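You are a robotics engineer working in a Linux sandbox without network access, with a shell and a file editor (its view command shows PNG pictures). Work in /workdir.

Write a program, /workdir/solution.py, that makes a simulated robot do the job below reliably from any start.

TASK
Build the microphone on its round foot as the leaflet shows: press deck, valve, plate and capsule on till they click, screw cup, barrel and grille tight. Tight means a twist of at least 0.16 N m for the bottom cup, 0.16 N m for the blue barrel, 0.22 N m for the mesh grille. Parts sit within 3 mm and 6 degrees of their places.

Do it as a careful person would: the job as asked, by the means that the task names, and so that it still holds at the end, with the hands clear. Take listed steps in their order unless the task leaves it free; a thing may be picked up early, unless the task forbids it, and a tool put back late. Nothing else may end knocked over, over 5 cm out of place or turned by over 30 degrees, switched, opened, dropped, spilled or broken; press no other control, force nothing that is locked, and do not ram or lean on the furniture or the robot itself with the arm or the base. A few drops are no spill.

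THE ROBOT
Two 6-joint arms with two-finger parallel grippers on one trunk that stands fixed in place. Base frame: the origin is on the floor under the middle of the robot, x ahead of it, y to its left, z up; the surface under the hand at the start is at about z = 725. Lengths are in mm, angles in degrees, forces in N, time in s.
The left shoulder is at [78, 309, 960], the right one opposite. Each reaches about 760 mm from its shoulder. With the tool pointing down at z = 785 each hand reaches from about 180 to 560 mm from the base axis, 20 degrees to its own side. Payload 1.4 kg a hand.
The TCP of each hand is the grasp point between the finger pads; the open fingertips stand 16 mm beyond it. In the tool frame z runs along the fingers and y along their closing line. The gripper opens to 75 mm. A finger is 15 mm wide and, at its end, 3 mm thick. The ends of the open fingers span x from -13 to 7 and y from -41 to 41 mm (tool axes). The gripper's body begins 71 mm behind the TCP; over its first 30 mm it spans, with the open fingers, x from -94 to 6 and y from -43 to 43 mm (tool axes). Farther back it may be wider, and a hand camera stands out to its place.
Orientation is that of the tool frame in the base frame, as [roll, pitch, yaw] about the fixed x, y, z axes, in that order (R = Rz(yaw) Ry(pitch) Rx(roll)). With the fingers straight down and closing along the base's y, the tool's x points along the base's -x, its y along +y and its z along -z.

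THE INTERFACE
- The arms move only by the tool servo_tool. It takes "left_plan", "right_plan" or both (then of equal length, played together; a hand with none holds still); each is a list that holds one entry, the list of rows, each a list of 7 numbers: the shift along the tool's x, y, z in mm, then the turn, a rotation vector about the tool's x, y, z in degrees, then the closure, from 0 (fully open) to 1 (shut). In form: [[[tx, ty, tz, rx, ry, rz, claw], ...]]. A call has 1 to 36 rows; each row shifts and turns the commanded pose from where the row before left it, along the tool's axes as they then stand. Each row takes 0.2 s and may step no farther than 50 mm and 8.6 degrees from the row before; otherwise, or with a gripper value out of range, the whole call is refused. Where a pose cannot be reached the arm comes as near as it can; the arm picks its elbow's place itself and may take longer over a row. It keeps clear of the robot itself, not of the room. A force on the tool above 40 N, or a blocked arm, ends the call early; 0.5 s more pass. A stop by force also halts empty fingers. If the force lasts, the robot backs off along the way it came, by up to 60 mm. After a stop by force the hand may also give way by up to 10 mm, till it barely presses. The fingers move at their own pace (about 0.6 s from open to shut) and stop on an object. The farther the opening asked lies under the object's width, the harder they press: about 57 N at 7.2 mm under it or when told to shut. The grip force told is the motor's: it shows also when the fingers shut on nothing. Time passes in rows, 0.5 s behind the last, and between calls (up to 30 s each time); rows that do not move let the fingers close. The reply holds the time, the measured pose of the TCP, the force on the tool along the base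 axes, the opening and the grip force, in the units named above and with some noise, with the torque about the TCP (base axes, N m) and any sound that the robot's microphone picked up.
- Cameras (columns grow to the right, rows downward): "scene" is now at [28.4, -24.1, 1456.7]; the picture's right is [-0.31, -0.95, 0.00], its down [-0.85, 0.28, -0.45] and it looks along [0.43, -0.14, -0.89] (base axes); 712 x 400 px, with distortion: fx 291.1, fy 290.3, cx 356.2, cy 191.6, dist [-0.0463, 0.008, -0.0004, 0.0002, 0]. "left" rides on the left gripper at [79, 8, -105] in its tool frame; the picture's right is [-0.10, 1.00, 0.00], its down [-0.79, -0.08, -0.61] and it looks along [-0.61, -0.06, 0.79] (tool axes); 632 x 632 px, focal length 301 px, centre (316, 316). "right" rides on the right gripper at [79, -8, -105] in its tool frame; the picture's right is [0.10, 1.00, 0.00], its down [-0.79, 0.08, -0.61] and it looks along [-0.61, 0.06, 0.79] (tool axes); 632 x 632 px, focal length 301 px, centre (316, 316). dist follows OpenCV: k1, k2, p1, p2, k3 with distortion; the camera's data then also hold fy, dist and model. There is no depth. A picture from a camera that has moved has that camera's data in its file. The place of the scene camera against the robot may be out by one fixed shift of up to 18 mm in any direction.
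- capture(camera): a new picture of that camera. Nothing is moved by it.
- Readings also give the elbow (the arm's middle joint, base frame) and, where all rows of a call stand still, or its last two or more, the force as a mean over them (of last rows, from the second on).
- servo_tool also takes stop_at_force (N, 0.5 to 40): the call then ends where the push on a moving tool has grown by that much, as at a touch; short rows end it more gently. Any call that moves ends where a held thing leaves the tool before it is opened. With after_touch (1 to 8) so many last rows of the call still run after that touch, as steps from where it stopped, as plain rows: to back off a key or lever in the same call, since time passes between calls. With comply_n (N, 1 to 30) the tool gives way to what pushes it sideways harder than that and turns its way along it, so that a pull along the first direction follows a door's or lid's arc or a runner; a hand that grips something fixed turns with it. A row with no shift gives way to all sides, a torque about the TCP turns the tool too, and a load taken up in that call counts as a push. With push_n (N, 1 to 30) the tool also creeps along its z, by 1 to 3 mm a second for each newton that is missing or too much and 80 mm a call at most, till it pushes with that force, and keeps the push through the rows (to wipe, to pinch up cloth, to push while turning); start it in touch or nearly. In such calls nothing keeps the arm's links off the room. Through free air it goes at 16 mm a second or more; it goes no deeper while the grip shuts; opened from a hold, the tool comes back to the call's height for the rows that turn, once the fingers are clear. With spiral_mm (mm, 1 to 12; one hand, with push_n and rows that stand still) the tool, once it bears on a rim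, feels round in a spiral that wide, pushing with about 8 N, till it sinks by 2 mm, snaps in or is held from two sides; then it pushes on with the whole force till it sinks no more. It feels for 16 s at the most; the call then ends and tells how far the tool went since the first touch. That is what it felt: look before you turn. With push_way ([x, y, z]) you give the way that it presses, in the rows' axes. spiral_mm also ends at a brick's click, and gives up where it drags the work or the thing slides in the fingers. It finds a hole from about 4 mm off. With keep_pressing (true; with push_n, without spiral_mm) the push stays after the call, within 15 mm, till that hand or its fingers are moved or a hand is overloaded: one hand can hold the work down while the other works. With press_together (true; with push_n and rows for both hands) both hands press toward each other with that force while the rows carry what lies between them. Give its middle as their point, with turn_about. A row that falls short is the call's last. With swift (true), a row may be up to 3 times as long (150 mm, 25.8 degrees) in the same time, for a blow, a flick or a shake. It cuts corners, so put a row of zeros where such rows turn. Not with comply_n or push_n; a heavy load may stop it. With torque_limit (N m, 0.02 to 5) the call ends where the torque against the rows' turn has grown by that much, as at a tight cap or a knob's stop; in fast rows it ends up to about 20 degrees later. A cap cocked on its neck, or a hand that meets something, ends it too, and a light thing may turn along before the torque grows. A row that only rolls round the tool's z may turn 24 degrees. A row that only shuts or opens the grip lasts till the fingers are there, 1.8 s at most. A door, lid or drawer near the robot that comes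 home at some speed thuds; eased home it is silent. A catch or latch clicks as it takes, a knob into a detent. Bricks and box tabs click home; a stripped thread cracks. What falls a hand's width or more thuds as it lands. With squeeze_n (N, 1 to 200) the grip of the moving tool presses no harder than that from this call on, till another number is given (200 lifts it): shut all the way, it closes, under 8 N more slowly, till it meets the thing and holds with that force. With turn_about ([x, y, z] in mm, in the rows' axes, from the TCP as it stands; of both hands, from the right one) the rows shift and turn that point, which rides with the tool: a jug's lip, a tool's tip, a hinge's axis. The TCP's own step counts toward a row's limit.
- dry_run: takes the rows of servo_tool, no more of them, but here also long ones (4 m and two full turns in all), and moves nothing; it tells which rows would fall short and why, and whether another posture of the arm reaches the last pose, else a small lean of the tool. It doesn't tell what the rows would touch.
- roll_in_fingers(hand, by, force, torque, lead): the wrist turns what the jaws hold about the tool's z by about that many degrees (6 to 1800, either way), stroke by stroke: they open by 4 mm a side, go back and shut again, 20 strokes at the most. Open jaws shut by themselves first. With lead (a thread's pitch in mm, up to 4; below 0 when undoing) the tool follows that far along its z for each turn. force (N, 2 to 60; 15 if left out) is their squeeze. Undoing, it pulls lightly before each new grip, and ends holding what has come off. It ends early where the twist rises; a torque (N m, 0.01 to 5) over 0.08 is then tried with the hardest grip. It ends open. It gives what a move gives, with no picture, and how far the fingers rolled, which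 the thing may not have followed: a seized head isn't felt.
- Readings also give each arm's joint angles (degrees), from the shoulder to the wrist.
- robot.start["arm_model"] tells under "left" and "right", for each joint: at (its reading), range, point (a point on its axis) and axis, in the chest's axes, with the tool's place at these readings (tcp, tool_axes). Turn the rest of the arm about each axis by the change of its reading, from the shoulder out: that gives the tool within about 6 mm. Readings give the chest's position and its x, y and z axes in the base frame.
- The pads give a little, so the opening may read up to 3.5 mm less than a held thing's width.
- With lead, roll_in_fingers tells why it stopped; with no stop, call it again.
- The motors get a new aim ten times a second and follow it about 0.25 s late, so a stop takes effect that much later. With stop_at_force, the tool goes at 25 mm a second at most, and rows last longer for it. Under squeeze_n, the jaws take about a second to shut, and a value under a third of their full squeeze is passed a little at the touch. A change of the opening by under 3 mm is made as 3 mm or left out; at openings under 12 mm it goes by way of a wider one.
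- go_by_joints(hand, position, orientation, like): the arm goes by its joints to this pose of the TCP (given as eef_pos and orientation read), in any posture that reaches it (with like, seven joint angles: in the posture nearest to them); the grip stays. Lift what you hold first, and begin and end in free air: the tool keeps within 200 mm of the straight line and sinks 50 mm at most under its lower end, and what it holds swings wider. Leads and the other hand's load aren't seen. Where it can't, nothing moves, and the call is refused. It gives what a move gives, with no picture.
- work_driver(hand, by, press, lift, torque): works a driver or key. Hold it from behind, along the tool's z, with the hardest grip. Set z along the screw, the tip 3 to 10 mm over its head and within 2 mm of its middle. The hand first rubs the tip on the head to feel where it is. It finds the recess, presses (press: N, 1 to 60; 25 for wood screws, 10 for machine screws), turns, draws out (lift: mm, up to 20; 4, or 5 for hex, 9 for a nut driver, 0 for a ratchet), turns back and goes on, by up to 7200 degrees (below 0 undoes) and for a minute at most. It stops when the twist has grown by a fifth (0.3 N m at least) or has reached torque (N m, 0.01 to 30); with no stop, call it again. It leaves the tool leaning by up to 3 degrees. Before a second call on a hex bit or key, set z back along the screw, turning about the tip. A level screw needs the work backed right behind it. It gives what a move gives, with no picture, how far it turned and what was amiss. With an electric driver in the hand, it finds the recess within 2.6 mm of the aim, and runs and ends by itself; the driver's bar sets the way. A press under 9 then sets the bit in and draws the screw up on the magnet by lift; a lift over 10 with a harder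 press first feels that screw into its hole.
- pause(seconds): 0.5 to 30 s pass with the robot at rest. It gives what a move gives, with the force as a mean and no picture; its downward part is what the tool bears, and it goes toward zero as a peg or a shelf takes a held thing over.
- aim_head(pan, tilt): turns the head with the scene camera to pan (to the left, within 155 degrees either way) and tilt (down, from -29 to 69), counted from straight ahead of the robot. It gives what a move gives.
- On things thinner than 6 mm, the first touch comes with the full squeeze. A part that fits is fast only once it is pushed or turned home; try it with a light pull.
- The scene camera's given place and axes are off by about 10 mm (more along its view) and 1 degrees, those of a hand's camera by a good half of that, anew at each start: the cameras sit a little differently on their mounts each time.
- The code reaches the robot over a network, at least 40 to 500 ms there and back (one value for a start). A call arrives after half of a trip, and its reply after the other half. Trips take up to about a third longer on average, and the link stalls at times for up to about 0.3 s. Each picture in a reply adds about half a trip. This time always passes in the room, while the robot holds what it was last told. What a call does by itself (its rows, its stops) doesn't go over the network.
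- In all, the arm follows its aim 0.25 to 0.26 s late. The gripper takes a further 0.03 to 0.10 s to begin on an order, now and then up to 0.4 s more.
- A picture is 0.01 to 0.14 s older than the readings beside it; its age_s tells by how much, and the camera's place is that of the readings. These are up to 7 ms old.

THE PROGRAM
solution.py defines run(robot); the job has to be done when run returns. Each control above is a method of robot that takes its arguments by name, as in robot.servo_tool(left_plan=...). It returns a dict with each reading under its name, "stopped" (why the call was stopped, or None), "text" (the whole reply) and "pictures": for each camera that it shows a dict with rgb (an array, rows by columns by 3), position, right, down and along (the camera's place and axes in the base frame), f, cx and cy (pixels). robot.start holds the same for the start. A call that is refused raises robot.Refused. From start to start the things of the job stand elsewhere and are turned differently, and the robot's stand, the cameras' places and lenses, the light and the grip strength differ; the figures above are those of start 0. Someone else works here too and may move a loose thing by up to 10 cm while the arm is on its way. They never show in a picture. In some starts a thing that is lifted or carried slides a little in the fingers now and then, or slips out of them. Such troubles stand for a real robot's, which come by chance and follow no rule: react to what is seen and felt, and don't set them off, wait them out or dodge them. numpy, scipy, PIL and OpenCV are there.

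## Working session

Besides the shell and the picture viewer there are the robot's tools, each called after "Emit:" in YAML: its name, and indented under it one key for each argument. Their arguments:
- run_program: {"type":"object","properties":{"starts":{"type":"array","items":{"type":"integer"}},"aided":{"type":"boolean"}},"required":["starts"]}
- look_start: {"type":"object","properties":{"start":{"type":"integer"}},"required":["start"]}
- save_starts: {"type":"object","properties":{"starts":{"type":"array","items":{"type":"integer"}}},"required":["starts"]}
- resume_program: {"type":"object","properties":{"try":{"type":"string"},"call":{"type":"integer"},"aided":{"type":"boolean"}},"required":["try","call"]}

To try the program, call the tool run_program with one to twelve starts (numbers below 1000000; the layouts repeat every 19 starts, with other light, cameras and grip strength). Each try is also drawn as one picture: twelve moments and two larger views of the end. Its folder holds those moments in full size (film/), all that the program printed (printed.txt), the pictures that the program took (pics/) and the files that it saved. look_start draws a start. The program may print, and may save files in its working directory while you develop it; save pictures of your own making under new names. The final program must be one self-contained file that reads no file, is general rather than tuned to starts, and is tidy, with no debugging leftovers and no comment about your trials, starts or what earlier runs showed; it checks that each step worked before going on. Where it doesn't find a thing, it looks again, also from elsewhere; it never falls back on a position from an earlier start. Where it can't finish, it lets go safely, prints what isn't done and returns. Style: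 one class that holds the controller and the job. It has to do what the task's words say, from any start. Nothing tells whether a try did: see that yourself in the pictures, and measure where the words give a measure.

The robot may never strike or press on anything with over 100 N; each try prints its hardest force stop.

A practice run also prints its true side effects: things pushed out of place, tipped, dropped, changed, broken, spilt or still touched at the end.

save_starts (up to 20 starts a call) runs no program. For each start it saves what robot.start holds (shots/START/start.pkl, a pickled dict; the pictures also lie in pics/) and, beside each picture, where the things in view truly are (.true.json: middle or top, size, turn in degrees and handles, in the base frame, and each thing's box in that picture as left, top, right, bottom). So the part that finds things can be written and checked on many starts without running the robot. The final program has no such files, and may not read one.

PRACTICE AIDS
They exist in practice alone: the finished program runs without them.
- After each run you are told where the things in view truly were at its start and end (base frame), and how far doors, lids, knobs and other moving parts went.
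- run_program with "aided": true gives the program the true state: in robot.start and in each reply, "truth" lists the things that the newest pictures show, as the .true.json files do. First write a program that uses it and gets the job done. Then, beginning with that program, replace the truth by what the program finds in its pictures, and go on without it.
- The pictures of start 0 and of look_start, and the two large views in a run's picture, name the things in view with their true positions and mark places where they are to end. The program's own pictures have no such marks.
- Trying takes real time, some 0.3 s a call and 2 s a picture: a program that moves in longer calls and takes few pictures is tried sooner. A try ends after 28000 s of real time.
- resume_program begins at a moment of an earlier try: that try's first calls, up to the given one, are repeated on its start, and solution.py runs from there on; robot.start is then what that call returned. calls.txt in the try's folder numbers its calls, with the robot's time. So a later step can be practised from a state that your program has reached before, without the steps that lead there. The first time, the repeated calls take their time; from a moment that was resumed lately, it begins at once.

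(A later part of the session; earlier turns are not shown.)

```bash
cd /workdir; cat src/p_hand* src/r_job*
```

```text
    # ------------------------------------------------------------ taking and putting down

    def look(self, hand, *names):
        """Takes a picture, and learns from the named things and those near by."""
        view = self.photograph(hand)
        eye = self.camera(view)[:3, 3]
        self.observe(view, hand)
        others = [n for n, t in self.things.items() if n not in (*names, "board") and not (t.lost or t.holder)]
        for name in sorted(others, key=lambda n: length(self.middle(n) - eye))[:3]:
            self.observe(view, name, least=0.45)
        for name in names:
            self.observe(view, name)
            if self.things[name].holder != "foot":
                self.mind_slide(view, name)
        return view

    def mind_slide(self, view, name):
        """Follows a thing that fits the view clearly better some way off its estimate."""
        doubt = self.slide_doubt(name, 4, 8)
        fit = self.compare(view, name, doubt)
        if fit and fit.score > view.found.get(name, 0.3) + 0.08:
            self.add_doubt(name, doubt + np.outer(fit.x, fit.x))
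            self.observe(view, name)

    def slide_doubt(self, name, shift, angle):
        """The covariance of a slide of a thing on its support, or between the fingers."""
        thing = self.things[name]
        if thing.holder not in HANDS:
            return level_spread(self.pose(name), thing.middle, [shift, shift, 0], [0, 0, angle])
        to_thing = adjoint(inv(thing.pose))
        return to_thing @ spread(shift * np.array([1, 0.1, 1]), angle * np.array([0.2, 1, 0.3])) @ to_thing.T

    def loosen(self, name, shift, angle):
        self.add_doubt(name, self.slide_doubt(name, shift, angle))

    def sight(self, hand, name):
        """Measures a thing from near by; False if it turns out to lie quite otherwise than thought."""
        thing = self.things[name]
        self.loosen(name, 2 * (not thing.holder), 2)
        view = self.look(hand, name)
        moved = not thing.holder and self.reconsider(view, name)
        if name not in view.found and not thing.holder:
            thing.lost = True
            raise RuntimeError(f"the {name} isn't where it was")
        return not (name == "valve" and not thing.holder and self.check_pins(view) or moved)

    def approach(self, name, pick):
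        """Comes close over a thing; False if that shows that the pick doesn't suit."""
        hand = pick.hand
        self.travel(hand, self.joints_for(hand, rise(55) @ self.pose(name) @ pick.grasp), pick.opening)
        if not self.sight(hand, name):
            return False
        self.line(hand, rise(20) @ self.pose(name) @ pick.grasp)
        return self.sight(hand, name)

    def pinch(self, name, pick):
        hand, arm, part = pick.hand, self.arms[pick.hand], PARTS[name]
        self.line(hand, rise(5) @ self.pose(name) @ pick.grasp, step=12)
        self.settle(hand, rise(4) @ self.pose(name) @ pick.grasp, 2, tries=2)
        self.line(hand, self.pose(name) @ pick.grasp, step=4)
        self.settle(hand, self.pose(name) @ pick.grasp, 1)
        off = gap(np.eye(4), inv(self.tool(hand)) @ self.pose(name) @ pick.grasp)
        width = self.grip(hand, 0, part.squeeze)
        if not part.width - 5 < width < part.width + 3:
            self.let_go(hand, pick.opening)
            raise RuntimeError(f"the fingers missed the {name}")
        self.set_thing(name, nudge(off * [1, 0, 1, 0, 1, 0]) @ inv(pick.grasp), np.zeros((6, 6)), hand)
        self.loosen(name, 1.2, 2)
        arm.held, arm.held_width = name, width

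    def take(self, name, pick):
        self.pinch(name, pick)
        self.line(pick.hand, rise(55) @ self.tool(pick.hand))
        self.check_hold(pick.hand)

    def check_hold(self, hand):
        """Measures how the held thing lies between the fingers."""
        name = self.arms[hand].held
        self.loosen(name, 0.5, 1)
        if name not in self.look(hand, name).found:
            raise RuntimeError(f"the {name} has slipped in the fingers")

    def lean_on(self, hand, force, point=(0, 0, 0)):
        """Sets the downward force that the tool exerts at a point, from where the arm has got to."""
        arm = self.arms[hand]
        arm.load, arm.load_point = -force, point
        arm.way = np.sign(joint_torques(hand, arm.q, point, -force * UP)) * [0, 1, 1, 0, 0, 0]
        change = arm.motors + self.lead(hand, arm.q, arm.way) - arm.aim
        n = int(np.abs(change).max() / 2) + 1
        return self.send(hand, [arm.aim + change * (k + 1) / n for k in range(n)])

    def let_go(self, hand, opening, height=45):
        """Opens the fingers and lifts them clear."""
        self.arms[hand].held = None
        self.grip(hand, opening)
        self.line(hand, rise(height) @ self.tool(hand))

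    def put_down(self, name, pose):
        hand, thing = self.things[name].holder, self.things[name]
        self.travel(hand, self.joints_for(hand, rise(40) @ pose @ inv(thing.pose)))
        self.check_hold(hand)
        self.line(hand, rise(8) @ pose @ inv(thing.pose))
        self.settle(hand, rise(7) @ pose @ inv(thing.pose), 2.5, tries=2)
        self.line(hand, rise(-4) @ pose @ inv(thing.pose), step=5)
        self.leave(name, pose)

    def leave(self, name, pose, doubt=2):
        """Lets go of a thing that has come to rest on the table about as meant."""
        hand, thing = self.things[name].holder, self.things[name]
        rest = frame(p=(self.middle(name) - apply(pose, thing.middle)) * [1, 1, 0]) @ pose
        self.set_thing(name, rest, level_spread(rest, thing.middle, [doubt, doubt, 0.1], [0.1, 0.1, 3]))
        self.let_go(hand, min(75, PARTS[name].width + 16))
        self.sight(hand, name)

    # ------------------------------------------------------------ fitting parts

    def watch(self, hand, target, work):
        """Puts an idle hand where its camera sees a point from the side, clear of the other arm's postures."""
        arm, worker = self.arms[hand], OTHER[hand]
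        toward = heading(target - SHOULDERS[hand])
        q = np.random.default_rng(0).uniform([toward - 70, -50, -30, -60, -75, -105], [toward + 70, 60, 75, 78, 75, 105],
                                             (40000, 6))
        q = np.vstack([arm.q, q[joint_room(q) > 8]])
        cameras = self.base(hand) @ forward(hand, q + arm.errors[1]) @ MOUNTS[hand]
        rays, own_ray = target - cameras[:, :3, 3], target - apply(self.tool(worker, work[0]), MOUNTS[worker][:3, 3])
        aside = lean(rays, cameras[:, :3, 2])
        cost = (length(rays) / 15 + (np.abs(lean(rays) - 100) - 10).clip(0) / 4 + np.abs(q - arm.q).max(1) / 25
                + 6 * np.cos((heading(rays) - heading(own_ray)) * RAD) ** 2 + (aside - 25).clip(0) / 3)
        cost[0] -= 3
        order = np.flatnonzero((aside < 38) & (length(rays) < 400) & (length(rays) > 150))
        order = order[np.argsort(cost[order])]
        for group in np.array_split(order, len(order) // 60 + 1):
            group = group[self.apart(hand, q[group], work) > ARMS_APART]
            for k in group[self.clearance(hand, q[group], 75) > 25]:
                eye = cameras[k, :3, 3]
                probes = target + 28 * unit((eye - target) * [1, 1, 0]) + np.outer([-15, 0, 12], UP)
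                hands = (inv(self.tool(hand, q[k])), 75), (inv(self.tool(worker, work[0])), self.arms[worker].width)
                if not any(hidden(gripper(width), apply(T, probes), apply(T, eye)).any() for T, width in hands):
                    with suppress(RuntimeError):
                        return k == 0 or self.travel(hand, q[k], 75)
        return self.travel(hand, REST[hand], 75)

    def look_at_work(self, name):
        """Measures a part against the stack with both cameras."""
        return any([name in self.look(hand, *self.fitted, name).found for hand in HANDS])

    def seat(self, name):
        """The seat that is nearest to the part's present pose."""
        seats = self.seats(name)
        seat = seats[(seats[:, :3, 0] @ self.pose(name)[:3, 0]).argmax()]
        return seat if name == "card" else seat @ spin(heading((inv(seat) @ self.pose(name))[:3, 0]))

    def tool_at_seat(self, name, height):
        return self.seat(name) @ rise(height) @ inv(self.things[name].pose)

    def work_postures(self, name):
        """The easiest seat for the held part, the stroke that a screw has from there, and the arm's postures."""
        part, thing = PARTS[name], self.things[name]
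        seats, strains = self.seats(name), self.seat_strain(name, thing.holder, inv(thing.pose), -3)
        for reach in range(STROKE // 10 if part.joint == "screw" else 0, -1, -1):
            costs = np.max([np.roll(strains, k) for k in range(reach + 1)], 0)
            if costs.min() < np.inf:
                seat, heights = seats[costs.argmin()], np.array([part.entry + 4, part.over + 15, 0])
                poses = np.r_[seat @ rise(heights), seat @ spin(np.linspace(-10 * reach, 0, reach // 3, endpoint=False))]
                return seat, 10 * reach, self.joints_for(thing.holder, poses @ inv(thing.pose))
        raise RuntimeError(f"the {thing.holder} hand can't reach the seat of the {name}")

    def height(self, name):
        """How far a part is above its seat."""
        return (inv(self.seat(name)) @ self.pose(name))[2, 3]

    def bring(self, name):
        """Brings the held part over its seat, with the other hand's camera looking on."""
        part, thing, hand = PARTS[name], self.things[name], self.things[name].holder
        seat, stroke, work = self.work_postures(name)
        self.travel(hand, work[1])
        self.watch(OTHER[hand], apply(seat, UP * part.entry), work)
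        self.loosen(name, 0.5, 1)
        self.loosen("foot", 1, 0)
        if part.over > part.entry + 8:
            self.look_at_work(name)
            self.line(hand, self.tool_at_seat(name, part.over + 5))
            self.look_at_work(name)
            self.settle(hand, self.tool_at_seat(name, part.over + 4), 1, thing.pose[:3, 3])
        return stroke

    def enter(self, name):
        """Lowers the held part into its fit, feeling for that if it comes down on a rim."""
        part, thing, hand = PARTS[name], self.things[name], self.things[name].holder
        for shift in PECKS:
            self.look_at_work(name)
            self.line(hand, self.tool_at_seat(name, part.entry + 5), step=10)
            self.look_at_work(name)
            self.dip(hand, frame(p=shift) @ self.tool_at_seat(name, part.entry), thing.pose[:3, 3], 2.5)
            self.line(hand, self.tool_at_seat(name, part.entry - 7), step=3)
            if self.height(name) > part.entry - 3:
                self.feel_in(hand, 6)
            if self.clicked or self.height(name) < part.entry - 3:
                return
            self.line(hand, self.tool_at_seat(name, part.entry + 8), step=10)
        raise RuntimeError(f"the {name} doesn't go in")

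    def feel_in(self, hand, force):
        """Has the robot feel round till the held part sinks in, and push it on with a force."""
        down = forward(hand, self.arms[hand].q)[:3, :3].T @ -UP
        self.send(hand, [], still=2, push_n=force, spiral_mm=4, push_way=down.tolist())

    def wiggle(self, hand):
        """Rocks the wrist gently all round."""
        arm, angles = self.arms[hand], np.arange(16) * np.pi / 4
        middle = arm.aim - self.lead(hand, arm.q, arm.way) + self.lead(hand, arm.q, arm.way * [1, 1, 1, 0, 0, 1])
        circle = np.c_[np.zeros((16, 3)), np.cos(angles), 1.2 * np.sin(angles), 0 * angles]
        arm.way = arm.way * [1, 1, 1, 0, 0, 1]
        self.send(hand, [*(middle + circle * np.sin(np.linspace(0.6, 2.6, 16))[:, None] * 1.5), middle], still=1)

    def lower(self, name, height):
        """Slides a part that has entered down to a height over its seat, and leans on it lightly."""
        hand = self.things[name].holder
        self.line(hand, self.tool_at_seat(name, min(height, self.height(name) - 1)), step=6)
        self.lean_on(hand, 3, self.things[name].pose[:3, 3])
        self.wiggle(hand)

    def press(self, name):
        """Presses harder and harder till the part clicks."""
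        hand = self.things[name].holder
        if not self.clicked:
            self.feel_in(hand, PARTS[name].push)
        for force in np.arange(10, 35, 3):
            if self.clicked or not self.lean_on(hand, force, self.things[name].pose[:3, 3]):
                break
        self.lean_on(hand, 0)

    def screw(self, name, stroke):
        """Turns the held part stroke by stroke till it is tight."""
        part, thing, hand = PARTS[name], self.things[name], self.things[name].holder
        axis, grasp, turned = self.seat(name), inv(thing.pose), 0
        angles = np.r_[2, np.arange(7.5, stroke + 1, 7.5)]
        while turned < 2200:
            self.lean_on(hand, 4, thing.pose[:3, 3])
            start = self.tool(hand)
            path = self.joints_for(hand, axis @ spin(-angles) @ rise(self.height(name)) @ grasp)
            self.follow(hand, path, still=1, torque_limit=part.twist)
            turned += heading((inv(start) @ self.tool(hand))[:3, 0]) % 360
            self.stroke_done(name, turned)
            if "torque" in (self.reply["stopped"] or ""):
                return
            self.lean_on(hand, 0)
            self.grip(hand, part.width + 12)
            raised = rise(max(part.thread - PITCH * turned / 360, 0)) @ grasp
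            self.follow(hand, self.joints_for(hand, axis @ spin(-np.r_[angles[-2::-1], 0]) @ raised), still=2)
            self.settle(hand, axis @ raised, 1.2, tries=3)
            self.grip(hand, 0)
        raise RuntimeError(f"the {name} doesn't get tight")

    def stroke_done(self, name, turned):
        pass

    def release(self, name):
        """Leaves a part on the stack and measures how it sits there."""
        part, hand = PARTS[name], self.things[name].holder
        self.lean_on(hand, 0)
        pose = inv(self.pose("foot")) @ self.pose(name)
        self.grip(hand, part.width + 12)
        self.set_thing(name, pose, spread([0.7, 0.7, 2], [1.5, 1.5, 3]), "foot")
        self.let_go(hand, part.width + 12, 25)
        self.look_at_work(name)

    def fit(self, name):
        part, thing = PARTS[name], self.things[name]
        stroke = self.bring(name)
        self.clicked = False
        self.enter(name)
        if not self.clicked:
            self.lower(name, part.thread)
        if part.joint == "screw":
            self.screw(name, stroke)
        elif part.joint == "click":
            if lean(-self.tool(thing.holder)[:3, 2]) > 20:
                self.release(name)
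                pick = min(self.picks(name, self.pose(name)), key=lambda pick: pick.cost + abs(pick.slant))
                self.approach(name, pick)
                self.pinch(name, pick)
            self.press(name)
        self.release(name)
        self.confirm(name)

    def confirm(self, name):
        if PARTS[name].joint != "drop":
            self.set_thing(name, inv(self.pose("foot")) @ self.seat(name), spread(0.15, [0.2, 0.2, 2]), "foot")

    # ------------------------------------------------------------ the job

    def viewpoints(self, scatter=0):
        """Postures from which the hands' cameras see the whole table between them."""
        points = []
        for hand, side in zip(HANDS, (1, -1)):
            for x, y in SURVEY:
                dx, dy, yaw = self.random.uniform(-scatter, scatter, 3)
                q = inverse(hand, tool_pose(hand, np.add((x + dx, side * y + dy, 890), np.outer([0, 30, 60], UP)), yaw, 15))
                points += [(hand, posture) for posture in q[self.clearance(hand, q, 75) > 15][:1]]
        return points

    def view_from(self, hand, q):
        self.travel(hand, q, 75)
        return self.photograph(hand)

    def survey(self):
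        """Finds the board and all things on and before it."""
        views = []
        for scatter in (0, 35, 50):
            views += [self.view_from(*point) for point in self.viewpoints(scatter)]
            for hand in HANDS * (not scatter):
                self.find_fingers([view for view in views if view.hand == hand][1::3])
            if "board" in self.things or self.find_board(views):
                for name in LOOKS:
                    if name not in self.things or self.things[name].lost:
                        self.find(name, views)
                if not any(self.things[name].lost for name in PARTS):
                    break
        if "board" not in self.things:
            raise RuntimeError("the parts board isn't to be seen")

    def locate(self, name):
        """Seeks a lost part, first from the viewpoints that are nearest to where it was."""
        last = self.middle(name)
        for scatter in (0, 35, 50):
            points, views = self.viewpoints(scatter), []
            points.sort(key=lambda point: length(forward(*point)[:3, 3] - last - [30, 0, 0]))
            for point in points:
                views.append(self.view_from(*point))
                self.observe(views[-1], point[0])
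                if len(views) % 3 == 0 and self.find(name, views):
                    return
        raise RuntimeError(f"the {name} isn't to be seen")

    def choose_site(self):
        """A place for the foot that both hands reach, with few parts in the way; gives those parts."""
        sites = np.mgrid[265:311:5, -70:1:10, TABLE_Z:TABLE_Z + 1].reshape(3, -1).T
        sites = sites[apply(inv(self.pose("board")), sites)[:, 0] < -150 - 62 - 18]
        names = list(PARTS)[1:]
        near = np.array([length((sites - self.middle(n))[:, :2]) < WORK_ROOM + self.things[n].radius for n in names])
        k = (near.sum(0) + length(sites[:, :2] - (285, -30)) / 40).argmin()
        self.site = sites[k]
        return [name for name, close in zip(names, near[:, k]) if close]

    def place_foot(self):
        """Carries the foot to the site in one sweep: its weight bends the arm so far that a halt counts as blocked."""
        poses, options = frame(p=self.site) @ spin(np.arange(0, 360, 15)), []
        for pick in self.picks("foot", self.pose("foot"))[:40]:
            costs = self.strain(pick.hand, poses @ pick.grasp, 42, (0, 25, 55), ("foot",)) + pick.cost
            options.append((costs.min(), pick, poses[costs.argmin()]))
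        _, pick, pose = min(options, key=lambda option: option[0])
        hand = pick.hand
        if not self.approach("foot", pick):
            return
        self.pinch("foot", pick)
        down = self.joints_for(hand, rise(np.array([30.0, 19, 10, 4, 0, -2, -3, -3])) @ pose @ pick.grasp)
        across = self.route(hand, down[0], self.arms[hand].width)
        self.make_way(hand, np.r_[across, down])
        path = np.r_[[across[0]] * 2, paced(hand, across, 30)[:-1], down]
        self.follow(hand, path, still=2, loads=FOOT_WEIGHT * np.r_[0.35, 0.7, np.ones(len(path) - 5), 0.7, 0.3, 0])
        self.leave("foot", pose, doubt=5)
        self.fitted.append("foot")

    def fetch(self, name, just_aside=False):
        """Takes a part so that it can be fitted, putting it down for a new grasp where need be."""
        for _ in range(8):
            pick, place = self.plan(name, just_aside)
            if self.approach(name, pick):
                self.take(name, pick)
                if place is not None:
                    self.put_down(name, place)
                if place is None or just_aside:
                    return
        raise RuntimeError(f"no hand gets a good hold of the {name}")
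```

```bash
cd /workdir; cat src/d_vision* src/e_search*; 
```

```text
# ---------------------------------------------------------------- matching models to pictures

def make_view(rgb, focal, centre):
    smooth = cv2.GaussianBlur(rgb.astype(np.float32), (0, 0), 0.7)
    gx, gy = cv2.Scharr(smooth, -1, 1, 0) / 32, cv2.Scharr(smooth, -1, 0, 1) / 32
    grain = np.percentile(length(gx[::5, ::5]), 30)
    return Record(rgb=rgb, focal=focal, centre=centre, gx=gx, gy=gy, floor=max(3, 4 * grain) ** 2,
                  maps=None, soft={}, hues=None, found={})


def blueness(rgb):
    red, _, blue = np.moveaxis(rgb.astype(np.float32), -1, 0)
    return (blue - red) / (blue + red + 30)


def project(view, points):
    return view.centre + view.focal * points[..., :2] / np.maximum(points[..., 2:], 1)


def in_picture(view, points):
    return (points[..., 2] > 30) & (np.abs(project(view, points) - view.centre) < view.centre - 5).all(-1)


def edge_normals(points, directions):
    along = unit(directions[..., :2] * points[..., 2:] - points[..., :2] * directions[..., 2:])
    return along[..., ::-1] * [-1, 1]


def edge_maps(view):
    """For each of eight directions, how much more edge there is at a pixel than around it."""
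    if view.maps is None:
        xx, xy, yy = ((a * b).sum(2) for a, b in ((view.gx, view.gx), (view.gx, view.gy), (view.gy, view.gy)))
        maps = []
        for angle in np.arange(8) * np.pi / 8:
            c, s = np.float32(np.cos(angle)), np.float32(np.sin(angle))
            across = c * c * xx + 2 * c * s * xy + s * s * yy
            strength = across / (across + np.float32(1.5 * view.floor) + 6 * (xx + yy - across))
            maps.append(cv2.GaussianBlur(strength, (0, 0), 1.2) - cv2.blur(strength, (17, 17)))
        view.maps = np.array(maps)
    return view.maps


def edge_ways(normals):
    return np.round(heading(normals) / 22.5).astype(int) % 8


def map_scores(view, pixels, normals):
    u, v = np.moveaxis(np.clip(pixels + 0.5, 0, 2 * view.centre).astype(int), -1, 0)
    return edge_maps(view)[edge_ways(normals), v, u]


def edge_marks(view, pixels, normals, reach):
    """The offsets and strengths of the clearest picture edges along each normal."""
    offsets = np.arange(-reach, reach + 0.1, 0.5)
    at = (pixels[:, None] + offsets[:, None] * normals[:, None]).astype(np.float32)
    gx, gy = (cv2.remap(g, at, None, cv2.INTER_CUBIC) for g in (view.gx, view.gy))
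    nx, ny = normals[:, None, :1], normals[:, None, 1:]
    across, along = length(gx * nx + gy * ny).astype(np.float32), length(gy * nx - gx * ny)[:, 1:-1]
    before, peak, after = across[:, :-2], across[:, 1:-1], across[:, 2:]
    strength = peak ** 2 / (peak ** 2 + view.floor + 4 * along ** 2) * ((peak >= before) & (peak > after))
    strength *= np.sqrt(peak / (cv2.dilate(across, np.ones((1, 13), np.uint8))[:, 1:-1] + 1e-6))
    offsets = offsets[1:-1] + (0.25 * (before - after) / np.minimum(before - 2 * peak + after, -1e-6)).clip(-1, 1)
    best = np.argsort(-strength, 1)[:, :4]
    return np.take_along_axis(offsets, best, 1), np.take_along_axis(strength, best, 1)


def visible_edges(view, shape, pose, blockers):
    """The outline of a shape at a pose in the camera's frame, less what the blockers hide."""
    points, directions, weights = outline(shape, inv(pose)[:3, 3])
    k = np.flatnonzero(in_picture(view, apply(pose, points)))
    for other, other_pose in blockers:
        back = inv(other_pose)
        k = k[~hidden(other, apply(back @ pose, points[k]), back[:3, 3], 0.7)]
    return points[k], directions[k], weights[k]


def pixel_slopes(view, pose, points, normals):
    """How far the points' pixels move along the normals for a small motion of their shape."""
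    seen = apply(pose, points)
    slopes = view.focal / seen[:, 2:] * np.c_[normals, -(normals * seen[:, :2]).sum(1) / seen[:, 2]] @ pose[:3, :3]
    return np.c_[slopes, np.cross(points, slopes)]


def coarse_shift(view, pose, prior, points, directions, weights):
    """The likeliest motion of a shape that shifts and scales its whole outline onto the picture's edges."""
    k, middle = slice(None, None, len(points) // 120 + 1), points.mean(0)
    seen, centre = apply(pose, points[k]), apply(pose, middle)
    normals, pixels = edge_normals(seen, directions[k] @ pose[:3, :3].T), project(view, seen)
    spokes = pixels - project(view, centre)
    extent = length(spokes).mean()
    nearer = -pose[2, :3] * extent / centre[2]
    slopes = np.vstack([pixel_slopes(view, pose, np.tile(middle, (2, 1)), np.eye(2)), np.r_[nearer, np.cross(middle, nearer)]])
    doubt = slopes @ prior @ slopes.T + np.diag([1, 1, 0.1])
    u, v, w = np.minimum(3.5 * np.sqrt(doubt.diagonal()), (45, 45, 12)).astype(int)
    shifts = np.mgrid[-u:u + 1, -v:v + 1, -(w // 2) * 2:w + 1:2].reshape(3, -1).T
    oddness = (shifts @ np.linalg.inv(doubt) * shifts).sum(1)
    shifts, oddness = shifts[oddness < 16], oddness[oddness < 16]
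    scores = map_scores(view, pixels + shifts[:, None, :2] + shifts[:, None, 2:] * spokes / extent, normals)
    best = (scores @ weights[k] / weights[k].sum() - 0.004 * oddness).argmax()
    return prior @ slopes.T @ np.linalg.solve(doubt, shifts[best])


def match(view, shape, pose, prior, blockers=(), blurs=(2.5, 1.5, 1.0, 0.8)):
    """Fits a shape near a pose in the camera's frame; None if too little of it is in view."""
    points, directions, weights = visible_edges(view, shape, pose, blockers)
    if weights.sum() < 15:
        return None
    x, firmness = coarse_shift(view, pose, prior, points, directions, weights), np.linalg.inv(prior)
    for stage, blur in enumerate(blurs):
        moved = pose @ nudge(x)
        if stage % 2 == 0:
            points, directions, weights = visible_edges(view, shape, moved, blockers)
            if weights.sum() < 15:
                return None
        seen = apply(moved, points)
        normals = edge_normals(seen, directions @ moved[:3, :3].T)
        offsets, strengths = edge_marks(view, project(view, seen), normals, int(2.5 * blur + 2))
        slopes, start = pixel_slopes(view, moved, points, normals), x
        trust = weights * np.minimum(1, 80 / seen[:, 2]) / (0.5 * blur) ** 2
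        for _ in range(4):
            misses = offsets - (slopes @ (x - start))[:, None]
            pulls = strengths * np.exp(-0.5 * (misses / blur) ** 2)
            share = trust / (pulls.sum(1) + 0.12)
            information = slopes.T * (share * pulls.sum(1)) @ slopes
            x = x + np.linalg.solve(information + firmness, slopes.T @ (share * (pulls * misses).sum(1)) - firmness @ x)
    return Record(x=x, information=information, score=pulls.max(1) @ weights / weights.sum(),
                  size=weights.sum(), surprise=x @ firmness @ x)


def model_doubt(pose, points):
    """The covariance that flaws of the model and the lens leave in a fit of these points."""
    middle, eye = points.mean(0), inv(pose)[:3, 3]
    distance, extent = length(eye - middle), np.sqrt(points.var(0).sum())
    flaw = 0.1 + distance / 2000
    to_shape = adjoint(frame(swing(UP, eye - middle), middle))
    return to_shape @ spread(flaw * np.array([1, 1, distance / extent]), 1.5 * flaw / extent / RAD) @ to_shape.T


def level_spread(pose, middle, shift, angle):
    """A covariance given along the base axes about a point of a thing, in the thing's own frame."""
    to_shape = adjoint(frame(pose[:3, :3].T, middle))
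    return to_shape @ spread(shift, angle) @ to_shape.T



# ---------------------------------------------------------------- searching pictures for things

# Colours against the board's blue: means and deviations of log red/green, log blue/green and log brightness.
COLOURS = {"board": ((0.02, -0.02, -0.1), (0.04, 0.04, 0.4)), "table": ((0.42, -0.47, 0.1), (0.045, 0.08, 0.45)),
           "black": ((0.29, -0.19, -0.95), (0.04, 0.05, 0.35)), "grey": ((0.3, -0.26, -0.1), (0.04, 0.06, 0.45)),
           "blue": ((0.11, -0.09, -0.45), (0.05, 0.04, 0.25)), "yellow": ((0.54, -1.3, 0.15), (0.07, 0.17, 0.3)),
           "red": ((1.1, -0.1, -1.0), (0.35, 0.1, 0.45)), "green": ((-0.3, -0.52, -0.55), (0.18, 0.12, 0.35)),
           "copper": ((0.68, -0.68, -0.4), (0.08, 0.11, 0.4)), "gold": ((0.5, -0.98, -0.2), (0.07, 0.2, 0.5)),
           "brown": ((0.55, -0.38, -1.1), (0.08, 0.06, 0.4)), "glass": ((0.22, -0.16, -0.65), (0.07, 0.06, 0.35))}

# The things in the order of the search: their colours, and how far from upright they rest, unless they fall and if so.
LOOKS = {"foot": (["black"], [0], []), "ring": (["red"], [0], []), "windscreen": (["yellow"], [0], [90, 180]),
         "card": (["green"], [0], [84, 96]), "transformer": (["copper"], [0], [90, 180]),
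         "capsule": (["gold"], [98], [0]), "barrel": (["blue"], [0, 90, 90, 90], [180]),
         "plate": (["black"], [0], [155]), "rack": (["grey"], [0], []), "cup": (["grey"], [0], [90, 180]),
         "deck": (["grey", "brown"], [0], [90, 160]), "grille": ([], [0, 90, 90, 90], [180]),
         "valve": (["glass"], [0, 90, 90], []), "stand": (["grey"], [0], [])}


def colour_odds(view, colours):
    """How likely each pixel is to show one of the colours and not the board or the table."""
    def density(colour):
        mean, deviation = np.float32(COLOURS[colour])
        return np.exp(-0.5 * (((view.hues - mean) / deviation) ** 2).sum(-1)) / np.sqrt(deviation.prod())
    own = sum(map(density, colours))
    return own / (own + density("board") + density("table") + 2)


def mesh_odds(view):
    """How likely each pixel is to show wire mesh, which has corners all over."""
    corners = cv2.cornerMinEigenVal(np.log(view.rgb.mean(2, dtype=np.float32) + 30), 5)
    corners = cv2.morphologyEx(corners, cv2.MORPH_OPEN, np.ones((11, 11), np.uint8))
    return corners ** 2 / (corners ** 2 + 0.006 ** 2)


def pin_evidence(view, pose):
    """Above zero if the valve's pins, fine lines along its axis, show at the end where the pose has them."""
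    along, across = np.mgrid[-3:41.3:0.25, -9:9.1:0.25, 0:1][:2]
    points = along * UP + across * unit(np.cross(UP, inv(pose)[:3, 3]))
    strip = np.log(cv2.remap(view.rgb, project(view, apply(pose, points)).astype(np.float32), None, cv2.INTER_CUBIC).mean(2) + 20)

    def lines(fine, coarse):
        detail = cv2.GaussianBlur(strip, (0, 0), fine[0], sigmaY=fine[1]) - cv2.GaussianBlur(strip, (0, 0), coarse[0], sigmaY=coarse[1])
        return np.log(np.abs(detail)[:, 16:-16].mean(1) + 0.005)
    profile = lines((1, 2), (3, 2)) - 0.7 * lines((2, 1), (2, 3))
    return (profile - profile[::-1])[13:48].mean()


@lru_cache(maxsize=None)
def templates(name):
    """A thing's outline, its directions and points within it, for every 10 degrees of slope and 15 of heading."""
    thing, table = model_of(name), np.zeros((19, 24, 3, 48, 3), np.float32)
    shares = (np.arange(48) + 0.5) / 48
    screen = np.random.default_rng(0).uniform(-1, 1, (600, 3)) * [thing.radius, thing.radius, 0]
    for i, j in np.ndindex(table.shape[:2]):
        if j and name in ROUND:
            table[i, j] = table[i, 0] @ turn("z", 15 * j).T
            continue
        R = turn("z", 15 * j) @ turn("y", 10 * i + 0.5)
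        eye, inside = thing.middle + 280 * R[:, 2], thing.middle + screen @ R.T
        points, directions, weights = outline(thing.shape, eye)
        k = np.searchsorted(np.cumsum(weights), shares * weights.sum())
        inside = np.r_[inside[hidden(thing.shape, inside + 0.3 * (inside - eye), eye)], [thing.middle]]
        table[i, j] = points[k], directions[k], np.resize(inside, (48, 3))
    return table


def soft_edges(view, blur):
    """The view's edge maps, blurred for a search."""
    if blur not in view.soft:
        view.soft[blur] = np.array([cv2.GaussianBlur(m, (0, 0), blur) for m in edge_maps(view)], np.float16)
    return view.soft[blur]


def pixel_indices(view, points):
    """The rows and columns of the pixels that show points given in the camera's frame."""
    return tuple(np.moveaxis(np.clip(project(view, points) + 0.5, 0, 2 * view.centre).astype(int), -1, 0)[::-1])


def template_scores(view, name, poses, blur):
    """Sums of the edge strength and the colour that a thing meets at many poses, each with its weight."""
    totals = np.zeros((4, len(poses)))
    centres = apply(poses, model_of(name).middle)
    k = np.flatnonzero(in_picture(view, centres) & (length(centres) < 500))
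    poses, eyes = poses[k].astype(np.float32), -(centres[k, None] @ poses[k, :3, :3])[:, 0]
    rows = templates(name)[np.round(lean(eyes) / 10).astype(int), np.round(heading(eyes) / 15).astype(int) % 24]
    points = apply(poses, rows[:, 0])
    normals = edge_normals(points, rows[:, 1] @ np.swapaxes(poses[:, :3, :3], 1, 2))
    edge, face = pixel_indices(view, points), pixel_indices(view, apply(poses, rows[:, 2, ::2]))
    strengths = soft_edges(view, blur)[(edge_ways(normals), *edge)] * view.open[edge] * np.hypot(1, blur / 1.6)
    sums = strengths, view.open[edge], view.odds[face] * view.open[face], view.open[face]
    totals[:, k] = [values.mean(1) * np.minimum(1, (280 / length(eyes)) ** 3) for values in sums]
    return totals
```

```bash
cd /workdir; cat src/m_est* src/m_find*
```

```text
class MicrophoneBuilder:
    """The controller of both arms, and the job."""

    def __init__(self, robot):
        self.robot = robot
        self.arms = {hand: Record(slot=30 * k, errors=np.zeros((5, 6)), q=np.zeros(6), motors=np.zeros(6), way=np.zeros(6),
                                  closure=0.0, held=None, load=0.0, load_point=(0, 0, 0), in_step=False,
                                  blue=np.float32([110, 140, 160]))
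                     for k, hand in enumerate(HANDS)}
        self.fitted, self.fallen, self.clicked, self.pins = [], set(), False, 0
        self.random = np.random.default_rng(0)
        self.start_filter()
        self.read(robot.start)
        for arm in self.arms.values():
            arm.aim = arm.motors

    # ------------------------------------------------------------ where the arms and things truly are

    def start_filter(self):
        """Each arm's errors: its base, joint zeros, joint sag, camera mount and what changes with the posture.

        Together they leave the TCP near its reading over the table; the left arm fixes the base frame."""
        sigmas = []
        for free in (0.001, 1):
            sigmas += [25, 25, 15, *(RAD * np.array([0.7, 0.7, free])), 0.6 * free, 0.7, 0.9, 2.8, 2.3, 2.3,
                       0.001, 0.05, 0.1, 0.3, 0.3, 0.3, 5, 5, 8, *[0.65 * RAD] * 3, *np.sqrt(DRIFT.diagonal())]
        self.things, self.cov = {}, np.diag(np.square(sigmas))
        for hand, sigma in zip(HANDS, ([0.5, 0.5, 3.5], [4.5, 7, 3.5])):
            T = tool_pose(hand, (400, SHOULDERS[hand][1] / 2, 785))
            rows = (adjoint(inv(frame(p=T[:3, 3]))) @ self.tool_rows(hand, inverse(hand, T)))[:3]
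            self.correct(rows, np.diag(np.power(sigma, -2.0)), np.zeros(3))

    def read(self, reply):
        self.reply = reply
        self.clicked |= "snap" in reply.get("heard", "") or "click" in reply.get("heard", "")
        for hand, arm in self.arms.items():
            T = frame(Rotation.from_euler("xyz", reply[hand + "_orientation"], degrees=True).as_matrix(),
                      reply[hand + "_eef_pos"])
            motors = inverse(hand, T, reach=np.inf)
            self.fade_drift(hand, np.exp(-np.abs(motors - arm.motors).max() / 15))
            arm.motors, arm.q = motors, arm.q.clip(motors - BACKLASH, motors + BACKLASH)
            arm.width, arm.force = reply[hand + "_gripper_width"], np.array(reply[hand + "_force"])

    def fade_drift(self, hand, kept):
        arm = self.arms[hand]
        k = slice(arm.slot + 24, arm.slot + 30)
        arm.errors[4] *= kept
        self.cov[k] *= kept
        self.cov[:, k] *= kept
        self.cov[k, k] += (1 - kept ** 2) * DRIFT

    def base(self, hand):
        return frame(p=SHOULDERS[hand]) @ nudge(self.arms[hand].errors[0]) @ frame(p=-SHOULDERS[hand])

    def bent(self, hand, q):
        """By how much the links stand off the joint readings."""
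        arm = self.arms[hand]
        levers = sag_levers(hand, q) * (1 + max(arm.load, 0) / 10)
        return arm.errors[1] + (SAG + arm.errors[2]) * levers + 0.12 * np.tanh(levers / 0.14) * [0, 0, 0, 1, 1, 1]

    def tool(self, hand, q=None):
        q = self.arms[hand].q if q is None else q
        return self.base(hand) @ forward(hand, q + self.bent(hand, q)) @ nudge(self.arms[hand].errors[4])

    def joints_for(self, hand, T):
        """The joint readings at which the tool truly has the pose T."""
        errors = self.arms[hand].errors
        q = inverse(hand, inv(self.base(hand)) @ T @ inv(nudge(errors[4])))
        return q - self.bent(hand, q - errors[1])

    def pose(self, name):
        if name in HANDS:
            return self.tool(name)
        thing = self.things[name]
        return self.pose(thing.holder) @ thing.pose if thing.holder else thing.pose

    def middle(self, name):
        return apply(self.pose(name), self.things[name].middle)

    def camera(self, view):
        return self.tool(view.hand, view.q[view.hand]) @ MOUNTS[view.hand] @ nudge(self.arms[view.hand].errors[3])

    def tool_rows(self, hand, q):
        """How the tool's true pose depends on the filter's state."""
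        rows, k = np.zeros((6, len(self.cov))), self.arms[hand].slot
        joints = twists(hand, q + self.bent(hand, q)).T * RAD
        rows[:, k:k + 18] = np.hstack([adjoint(frame(p=SHOULDERS[hand])), joints, joints * sag_levers(hand, q)])
        rows[:, k + 24:k + 30] = adjoint(self.tool(hand, q))
        return rows

    def pose_rows(self, name, q):
        """How the pose of a thing or hand depends on the filter's state."""
        if name in HANDS:
            return self.tool_rows(name, q[name])
        thing = self.things[name]
        rows = self.pose_rows(thing.holder, q) if thing.holder else np.zeros((6, len(self.cov)))
        rows[:, thing.slot:thing.slot + 6] += adjoint(self.pose(name))
        return rows

    def set_thing(self, name, pose, covariance, holder=None):
        """Starts the estimate of a thing afresh, in the frame of what holds it: a hand, the foot or nothing."""
        if name not in self.things:
            self.things[name] = Record(slot=len(self.cov), **vars(model_of(name)))
            self.cov = np.pad(self.cov, (0, 6))
        thing = self.things[name]
        thing.pose, thing.holder, thing.lost = pose, holder, False
        self.cov[thing.slot:thing.slot + 6] = self.cov[:, thing.slot:thing.slot + 6] = 0
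        self.add_doubt(name, covariance)

    def add_doubt(self, name, covariance):
        k = slice(self.things[name].slot, self.things[name].slot + 6)
        counts = np.array([1, 1, 1, 1, 1, name not in ROUND])
        self.cov[k, k] += covariance * np.outer(counts, counts)

    def correct(self, rows, information, pull):
        """A Kalman update, in information form, from a measurement of the rows."""
        shared = self.cov @ rows.T
        gain = shared @ np.linalg.inv(np.eye(len(rows)) + information @ rows @ shared)
        self.cov -= gain @ information @ shared.T
        self.cov = (self.cov + self.cov.T) / 2
        self.shift_state(gain @ pull)
        return gain @ pull

    def shift_state(self, step):
        for arm in self.arms.values():
            arm.errors += step[arm.slot:arm.slot + 30].reshape(5, 6)
        for thing in self.things.values():
            thing.pose = thing.pose @ nudge(step[thing.slot:thing.slot + 6])

    # ------------------------------------------------------------ looking

    def view_of(self, hand, picture):
        view = make_view(picture["rgb"], picture["f"], np.array([picture["cx"], picture["cy"]]) - 0.5)
        view.hand, view.q = hand, {h: arm.q for h, arm in self.arms.items()}
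        view.grippers = {h: gripper(arm.width) for h, arm in self.arms.items()}
        return view

    def photograph(self, hand):
        return self.view_of(hand, self.robot.capture(camera=hand)["pictures"][hand])

    def blockers(self, view, name):
        """All that may stand in front of a thing, with poses in the camera's frame."""
        back = inv(self.camera(view))
        return ([(view.grippers[h], back @ self.tool(h, view.q[h])) for h in HANDS if h != name]
                + [(t.shape, back @ self.pose(n)) for n, t in self.things.items()
                   if n not in (name, "board") and not t.lost])

    def as_seen(self, view, name):
        """A thing's pose in the camera's frame, and how that depends on the filter's state."""
        camera, k = self.camera(view), self.arms[view.hand].slot
        rows = self.pose_rows(name, view.q) - self.pose_rows(view.hand, view.q)
        rows[:, k + 18:k + 24] -= adjoint(camera)
        pose = self.tool(name, view.q[name]) if name in HANDS else self.pose(name)
        return inv(camera) @ pose, adjoint(inv(pose)) @ rows

    def compare(self, view, name, doubt=0):
        """Matches a thing, or the camera's own fingers, near its estimate; None if too little is in view."""
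        seen, rows = self.as_seen(view, name)
        shape = view.grippers[name] if name in HANDS else self.things[name].shape
        blockers = self.blockers(view, name)
        points = visible_edges(view, shape, seen, blockers)[0]
        if len(points) < 20:
            return None
        floor = model_doubt(seen, points)
        prior = rows @ self.cov @ rows.T + floor + doubt
        fit = match(view, shape, seen, prior, blockers)
        return fit and Record(rows=rows, floor=floor, prior=prior, **vars(fit))

    def observe(self, view, name, least=0.3):
        """Learns from a thing's match if that is good, and tells whether it is."""
        fit = self.compare(view, name)
        if not fit or fit.score < (0.6 if name in HANDS else least) or fit.surprise > 25:
            return False
        soften = np.linalg.inv(np.eye(6) + fit.information @ fit.floor)
        self.correct(fit.rows, soften @ fit.information, soften @ (fit.information + np.linalg.inv(fit.prior)) @ fit.x)
        view.found[name] = fit.score
        return True

    def find_fingers(self, views):
        """The first measure of a camera's place on its hand; it is least sure along the view."""
        hand, tries = views[0].hand, []
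        mount = self.arms[hand].errors[3]
        for view in views:
            for mount[2] in (-18, -9, 0, 9, 18):
                tries.append((self.compare(view, hand).score, mount[2], view))
        _, mount[2], view = max(tries, key=lambda entry: entry[0])
        self.observe(view, hand)

    def revisit(self, view):
        """Makes an earlier picture usable: what changes with the posture is unknown for it."""
        self.fade_drift(view.hand, 0)
        return view

    def pixels_of(self, view, points):
        """The pixels of points given in the base frame, and whether the camera sees them past its own hand."""
        back = inv(self.camera(view))
        seen, own = apply(back, points), back @ self.tool(view.hand, view.q[view.hand])
        free = in_picture(view, seen)
        free[free] = ~hidden(view.grippers[view.hand], apply(inv(own), seen[free]), inv(own)[:3, 3])
        return np.clip(project(view, seen) + 0.5, 0, 2 * view.centre).astype(int), free

    def rim_offsets(self, view, reach):
        """How far out the blue ends at points of the board's rim, and how that depends on the filter's state."""
        points, directions = SHAPES["board"][0].edges[::4, :3], SHAPES["board"][0].edges[::4, 3:6]
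        outward = np.cross(directions, UP)
        outward *= np.sign((outward * points).sum(1))[:, None]
        probes = points[:, None] + np.linspace(-reach, reach, 24)[:, None] * outward[:, None]
        pixels, free = self.pixels_of(view, apply(self.pose("board"), probes))
        offsets = (2 * view.blue[pixels[..., 1], pixels[..., 0]].mean(1) - 1) * reach
        seen, rows = self.as_seen(view, "board")
        slopes = pixel_slopes(view, seen, points, edge_normals(apply(seen, points), directions @ seen[:3, :3].T))
        gain = (slopes[:, :3] * outward).sum(1)
        k = free.all(1) & (np.abs(gain) > 0.4)
        return offsets[k], slopes[k] / gain[k, None] @ rows

    def find_board(self, views):
        """Finds the blue board, whose rim gives the first calibration of both arms."""
        grid = np.stack(np.meshgrid(np.arange(200, 850, 5), np.arange(-550, 500, 5), TABLE_Z, indexing="ij"), -1)[:, :, 0]
        votes = np.zeros(grid.shape[:2])
        for view in views:
            self.observe(view, view.hand)
            blue = cv2.blur(blueness(view.rgb), (3, 3))
            view.blue = (blue / np.median(np.r_[blue[blue > 0.03], 0.2]) * 4 - 0.5).clip(0, 1)
            pixels, free = self.pixels_of(view, grid)
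            votes += (2 * view.blue[pixels[..., 1], pixels[..., 0]] - 1) * free
        fits = cv2.blur(np.tanh(votes), (136, 60), borderType=cv2.BORDER_CONSTANT)
        if fits.max() < 0.4:
            return False
        self.set_thing("board", frame(p=grid.reshape(-1, 3)[fits.argmax()]), spread([15, 15, 0], [0, 0, 1.5]))
        prior, step = self.cov, np.zeros(len(self.cov))
        for reach in np.repeat([45, 25, 14, 8, 5], 3):
            offsets, rows = map(np.concatenate, zip(*(self.rim_offsets(view, reach) for view in views)))
            weighted = rows.T * (1 - (offsets / reach) ** 2) ** 2 / ((0.3 * reach) ** 2 + offsets ** 2)
            self.shift_state(-step)
            self.cov = prior.copy()
            step = self.correct(np.eye(len(step)), weighted @ rows, weighted @ (offsets + rows @ step))
        return True

    def cover(self, view, shape, pose):
        """Leaves what a shape covers in a view out of searches."""
        seen = inv(self.camera(view)) @ pose
        for body in shape:
            points = apply(seen, body_points(body))
            pixels = project(view, points[points[:, 2] > 10]).clip(-3000, 3000).astype(np.int32)
            if len(pixels) > 2 and not body.clear:
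                cv2.fillConvexPoly(view.open, cv2.convexHull(pixels), 0)
                cv2.polylines(view.open, [cv2.convexHull(pixels)], True, 0, 3)

    def prepare(self, view, name):
        """Marks the pixels that may show a thing: they have its colours and show nothing known."""
        view.open = np.pad(np.ones((2 * view.centre - 9).astype(int)[::-1], np.uint8), 5)
        for hand in HANDS:
            self.cover(view, view.grippers[hand], self.tool(hand, view.q[hand]))
        for other, thing in self.things.items():
            if other not in (name, "board") and not thing.lost:
                self.cover(view, thing.shape, self.pose(other))
        rim = apply(inv(self.camera(view)) @ self.pose("board"), SHAPES["board"][0].edges[:, :3] + [[[0, 0, 0]], [[0, 0, -12]]])
        for u, v in project(view, rim[in_picture(view, rim)]).astype(int).tolist():
            cv2.circle(view.open, (u, v), 4, 0, -1)
        if view.hues is None:
            smooth = cv2.blur(view.rgb, (3, 3)).astype(np.float32) + 10
            pixels, free = self.pixels_of(view, apply(self.pose("board"), np.mgrid[-140:141:20, -330:331:20, 12:13].T))
            board = smooth[pixels[free][:, 1], pixels[free][:, 0]]
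            arm = self.arms[view.hand]
            arm.blue = np.median(board, 0) if len(board) > 40 else arm.blue
            view.hues = np.log(smooth / arm.blue) @ np.float32([[1, 0, 0], [-1, -1, 1], [0, 1, 0]])
        view.odds = mesh_odds(view) if name == "grille" else colour_odds(view, LOOKS[name][0])

    def at_rest(self, name, states):
        """Resting poses from x, y, heading, tilt, roll and the tip over the board's edge; and which are near that edge."""
        thing, board = model_of(name), self.pose("board")
        x, y, yaw, tilt, roll, tip = states.T
        local = apply(inv(board), np.c_[x, y, 0 * x])[:, :2]
        beyond = np.abs(local) - [150, 340]
        outward = heading(np.sign(local) * (beyond == beyond.max(1)[:, None])) + heading(board[:3, 0])
        at_edge = np.abs(beyond.max(1)) < thing.radius
        R = (turn("z", outward) @ turn("y", tip.clip(0, 50) * at_edge) @ turn("z", yaw - outward)
             @ turn("x", tilt) @ turn("z", roll * (tilt == 90) * (name == "deck")))
        poses = frame(R, np.c_[x, y, 0 * x] - R @ thing.middle)
        hull = apply(inv(board) @ poses, thing.hull)
        floor = 12 * (1 - (np.abs(hull[..., :2]) - [150, 340]).max(-1) / 2).clip(0, 1)
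        return rise((floor - hull[..., 2]).max(1)) @ poses, at_edge

    def likeliest(self, name, views, spots):
        """The resting pose near the spots that fits the views best, found by rounds of random tries."""
        random, thing = self.random, model_of(name)
        tilts = LOOKS[name][1] + LOOKS[name][2] * (name in self.fallen)
        for view in views:
            self.prepare(view, name)
        backs = [inv(self.camera(view)) for view in views]
        evidence, count, window = -1, 0.3, (int(0.6 * thing.radius) + 30 * (name == "ring") + 5,) * 2
        for view, back in zip(views, backs):
            pixels = pixel_indices(view, apply(back, spots))
            evidence += np.log(cv2.blur(view.odds * view.open, window)[pixels] + 0.02) * view.open[pixels]
            count += view.open[pixels]
        odds, n = np.exp(2.5 * evidence / count), 6000
        states = np.c_[spots[random.choice(len(spots), n, p=odds / odds.sum()), :2] + random.normal(0, 5, (n, 2)),
                       random.uniform(0, 360, n), random.choice(tilts, n), random.uniform(0, 360, n),
                       random.uniform(-45, 45, n)]
        for stage, size in enumerate((5, 3, 2, 1.5, 1, 0.7, 0)):
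            poses, at_edge = self.at_rest(name, states)
            edges, edge_weight, colour, colour_weight = sum(
                template_scores(view, name, back @ poses, 2.5 if stage < 3 else 1) for view, back in zip(views, backs))
            scores = edges / (edge_weight + 0.3) + 0.25 * colour / (colour_weight + 0.3) - 0.015 * at_edge * (states[:, 5] > 0)
            order = np.argsort(-scores)
            if not size:
                pose = poses[order[0]]
                firm = pose[2, 2] > 0.999 and not at_edge[order[0]] and name != "valve"
                doubt = ([2.5, 2.5, 0.4], [0.5, 0.5, 4]) if firm else ([3, 3, 2], 5)
                return Record(pose=pose, doubt=level_spread(pose, thing.middle, *doubt), score=scores[order[0]])
            kinds = np.unique(np.round(states[order, :4] / [14, 14, 90, 30]), axis=0, return_index=True)[1]
            best = states[order[np.sort(kinds)[:100 // 2 ** stage + 3]]]
            tries = random.normal(0, size, (1200 // len(best), *best.shape)) * ([1, 1, 0, 0, 0, 0] + np.array([0, 0, 70, 0, 70, 70]) / thing.radius)
            states = np.r_[best, (best + tries).reshape(-1, 6)]

    def spots(self, around=(0, 0), reach=np.inf):
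        """Points over the board and the table in front of it."""
        x, y = self.pose("board")[:2, 3]
        spots = np.mgrid[196:x + 140:6, y - 375:y + 376:6, TABLE_Z + 23:TABLE_Z + 24].reshape(3, -1).T
        distances = length(spots[:, :2] - around[:2])
        return spots[distances < reach + distances.min()]

    def find(self, name, views):
        """Searches the views for a thing; True if one of them confirms it."""
        found = self.likeliest(name, views, self.spots())
        self.set_thing(name, found.pose, found.doubt)
        self.last_score = found.score
        near = sorted(views, key=lambda view: length(self.middle(name) - self.camera(view)[:3, 3]))[:6]
        self.things[name].lost = not any([self.observe(self.revisit(view), name) for view in near]) or found.score < 0.15
        return not self.things[name].lost

    def reconsider(self, view, name):
        """Takes up a pose near by that fits a close view clearly better than the estimate; True if there is one."""
        thing, back, old = self.things[name], inv(self.camera(view)), self.pose(name)
        rival = self.likeliest(name, [view], self.spots(self.middle(name), 125))
        fit = match(view, thing.shape, back @ rival.pose, rival.doubt, self.blockers(view, name))
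        self.rival = rival.score, fit and fit.score
        if not fit or rival.score < 0.15 or fit.score < view.found.get(name, 0.23) + 0.07:
            return False
        self.set_thing(name, rival.pose @ nudge(fit.x), rival.doubt)
        self.observe(view, name)
        self.pins = 0
        return length(apply(self.pose(name) - old, thing.middle)) > 8 or lean(self.pose(name)[:3, 2], old[:3, 2]) > 12

    def check_pins(self, view):
        """Turns the estimate of a lying valve end for end if its pins show at the other end; True if so."""
        thing = self.things["valve"]
        self.pins += pin_evidence(view, inv(self.camera(view)) @ self.pose("valve")) * (thing.pose[2, 2] < 0.7)
        if self.pins >= 0:
            return False
        self.pins, pose = -self.pins, thing.pose @ frame(turn("x", 180), (0, 0, 38.2))
        self.set_thing("valve", pose, level_spread(pose, thing.middle, 2, 3))
        self.observe(view, "valve")
        return True
```

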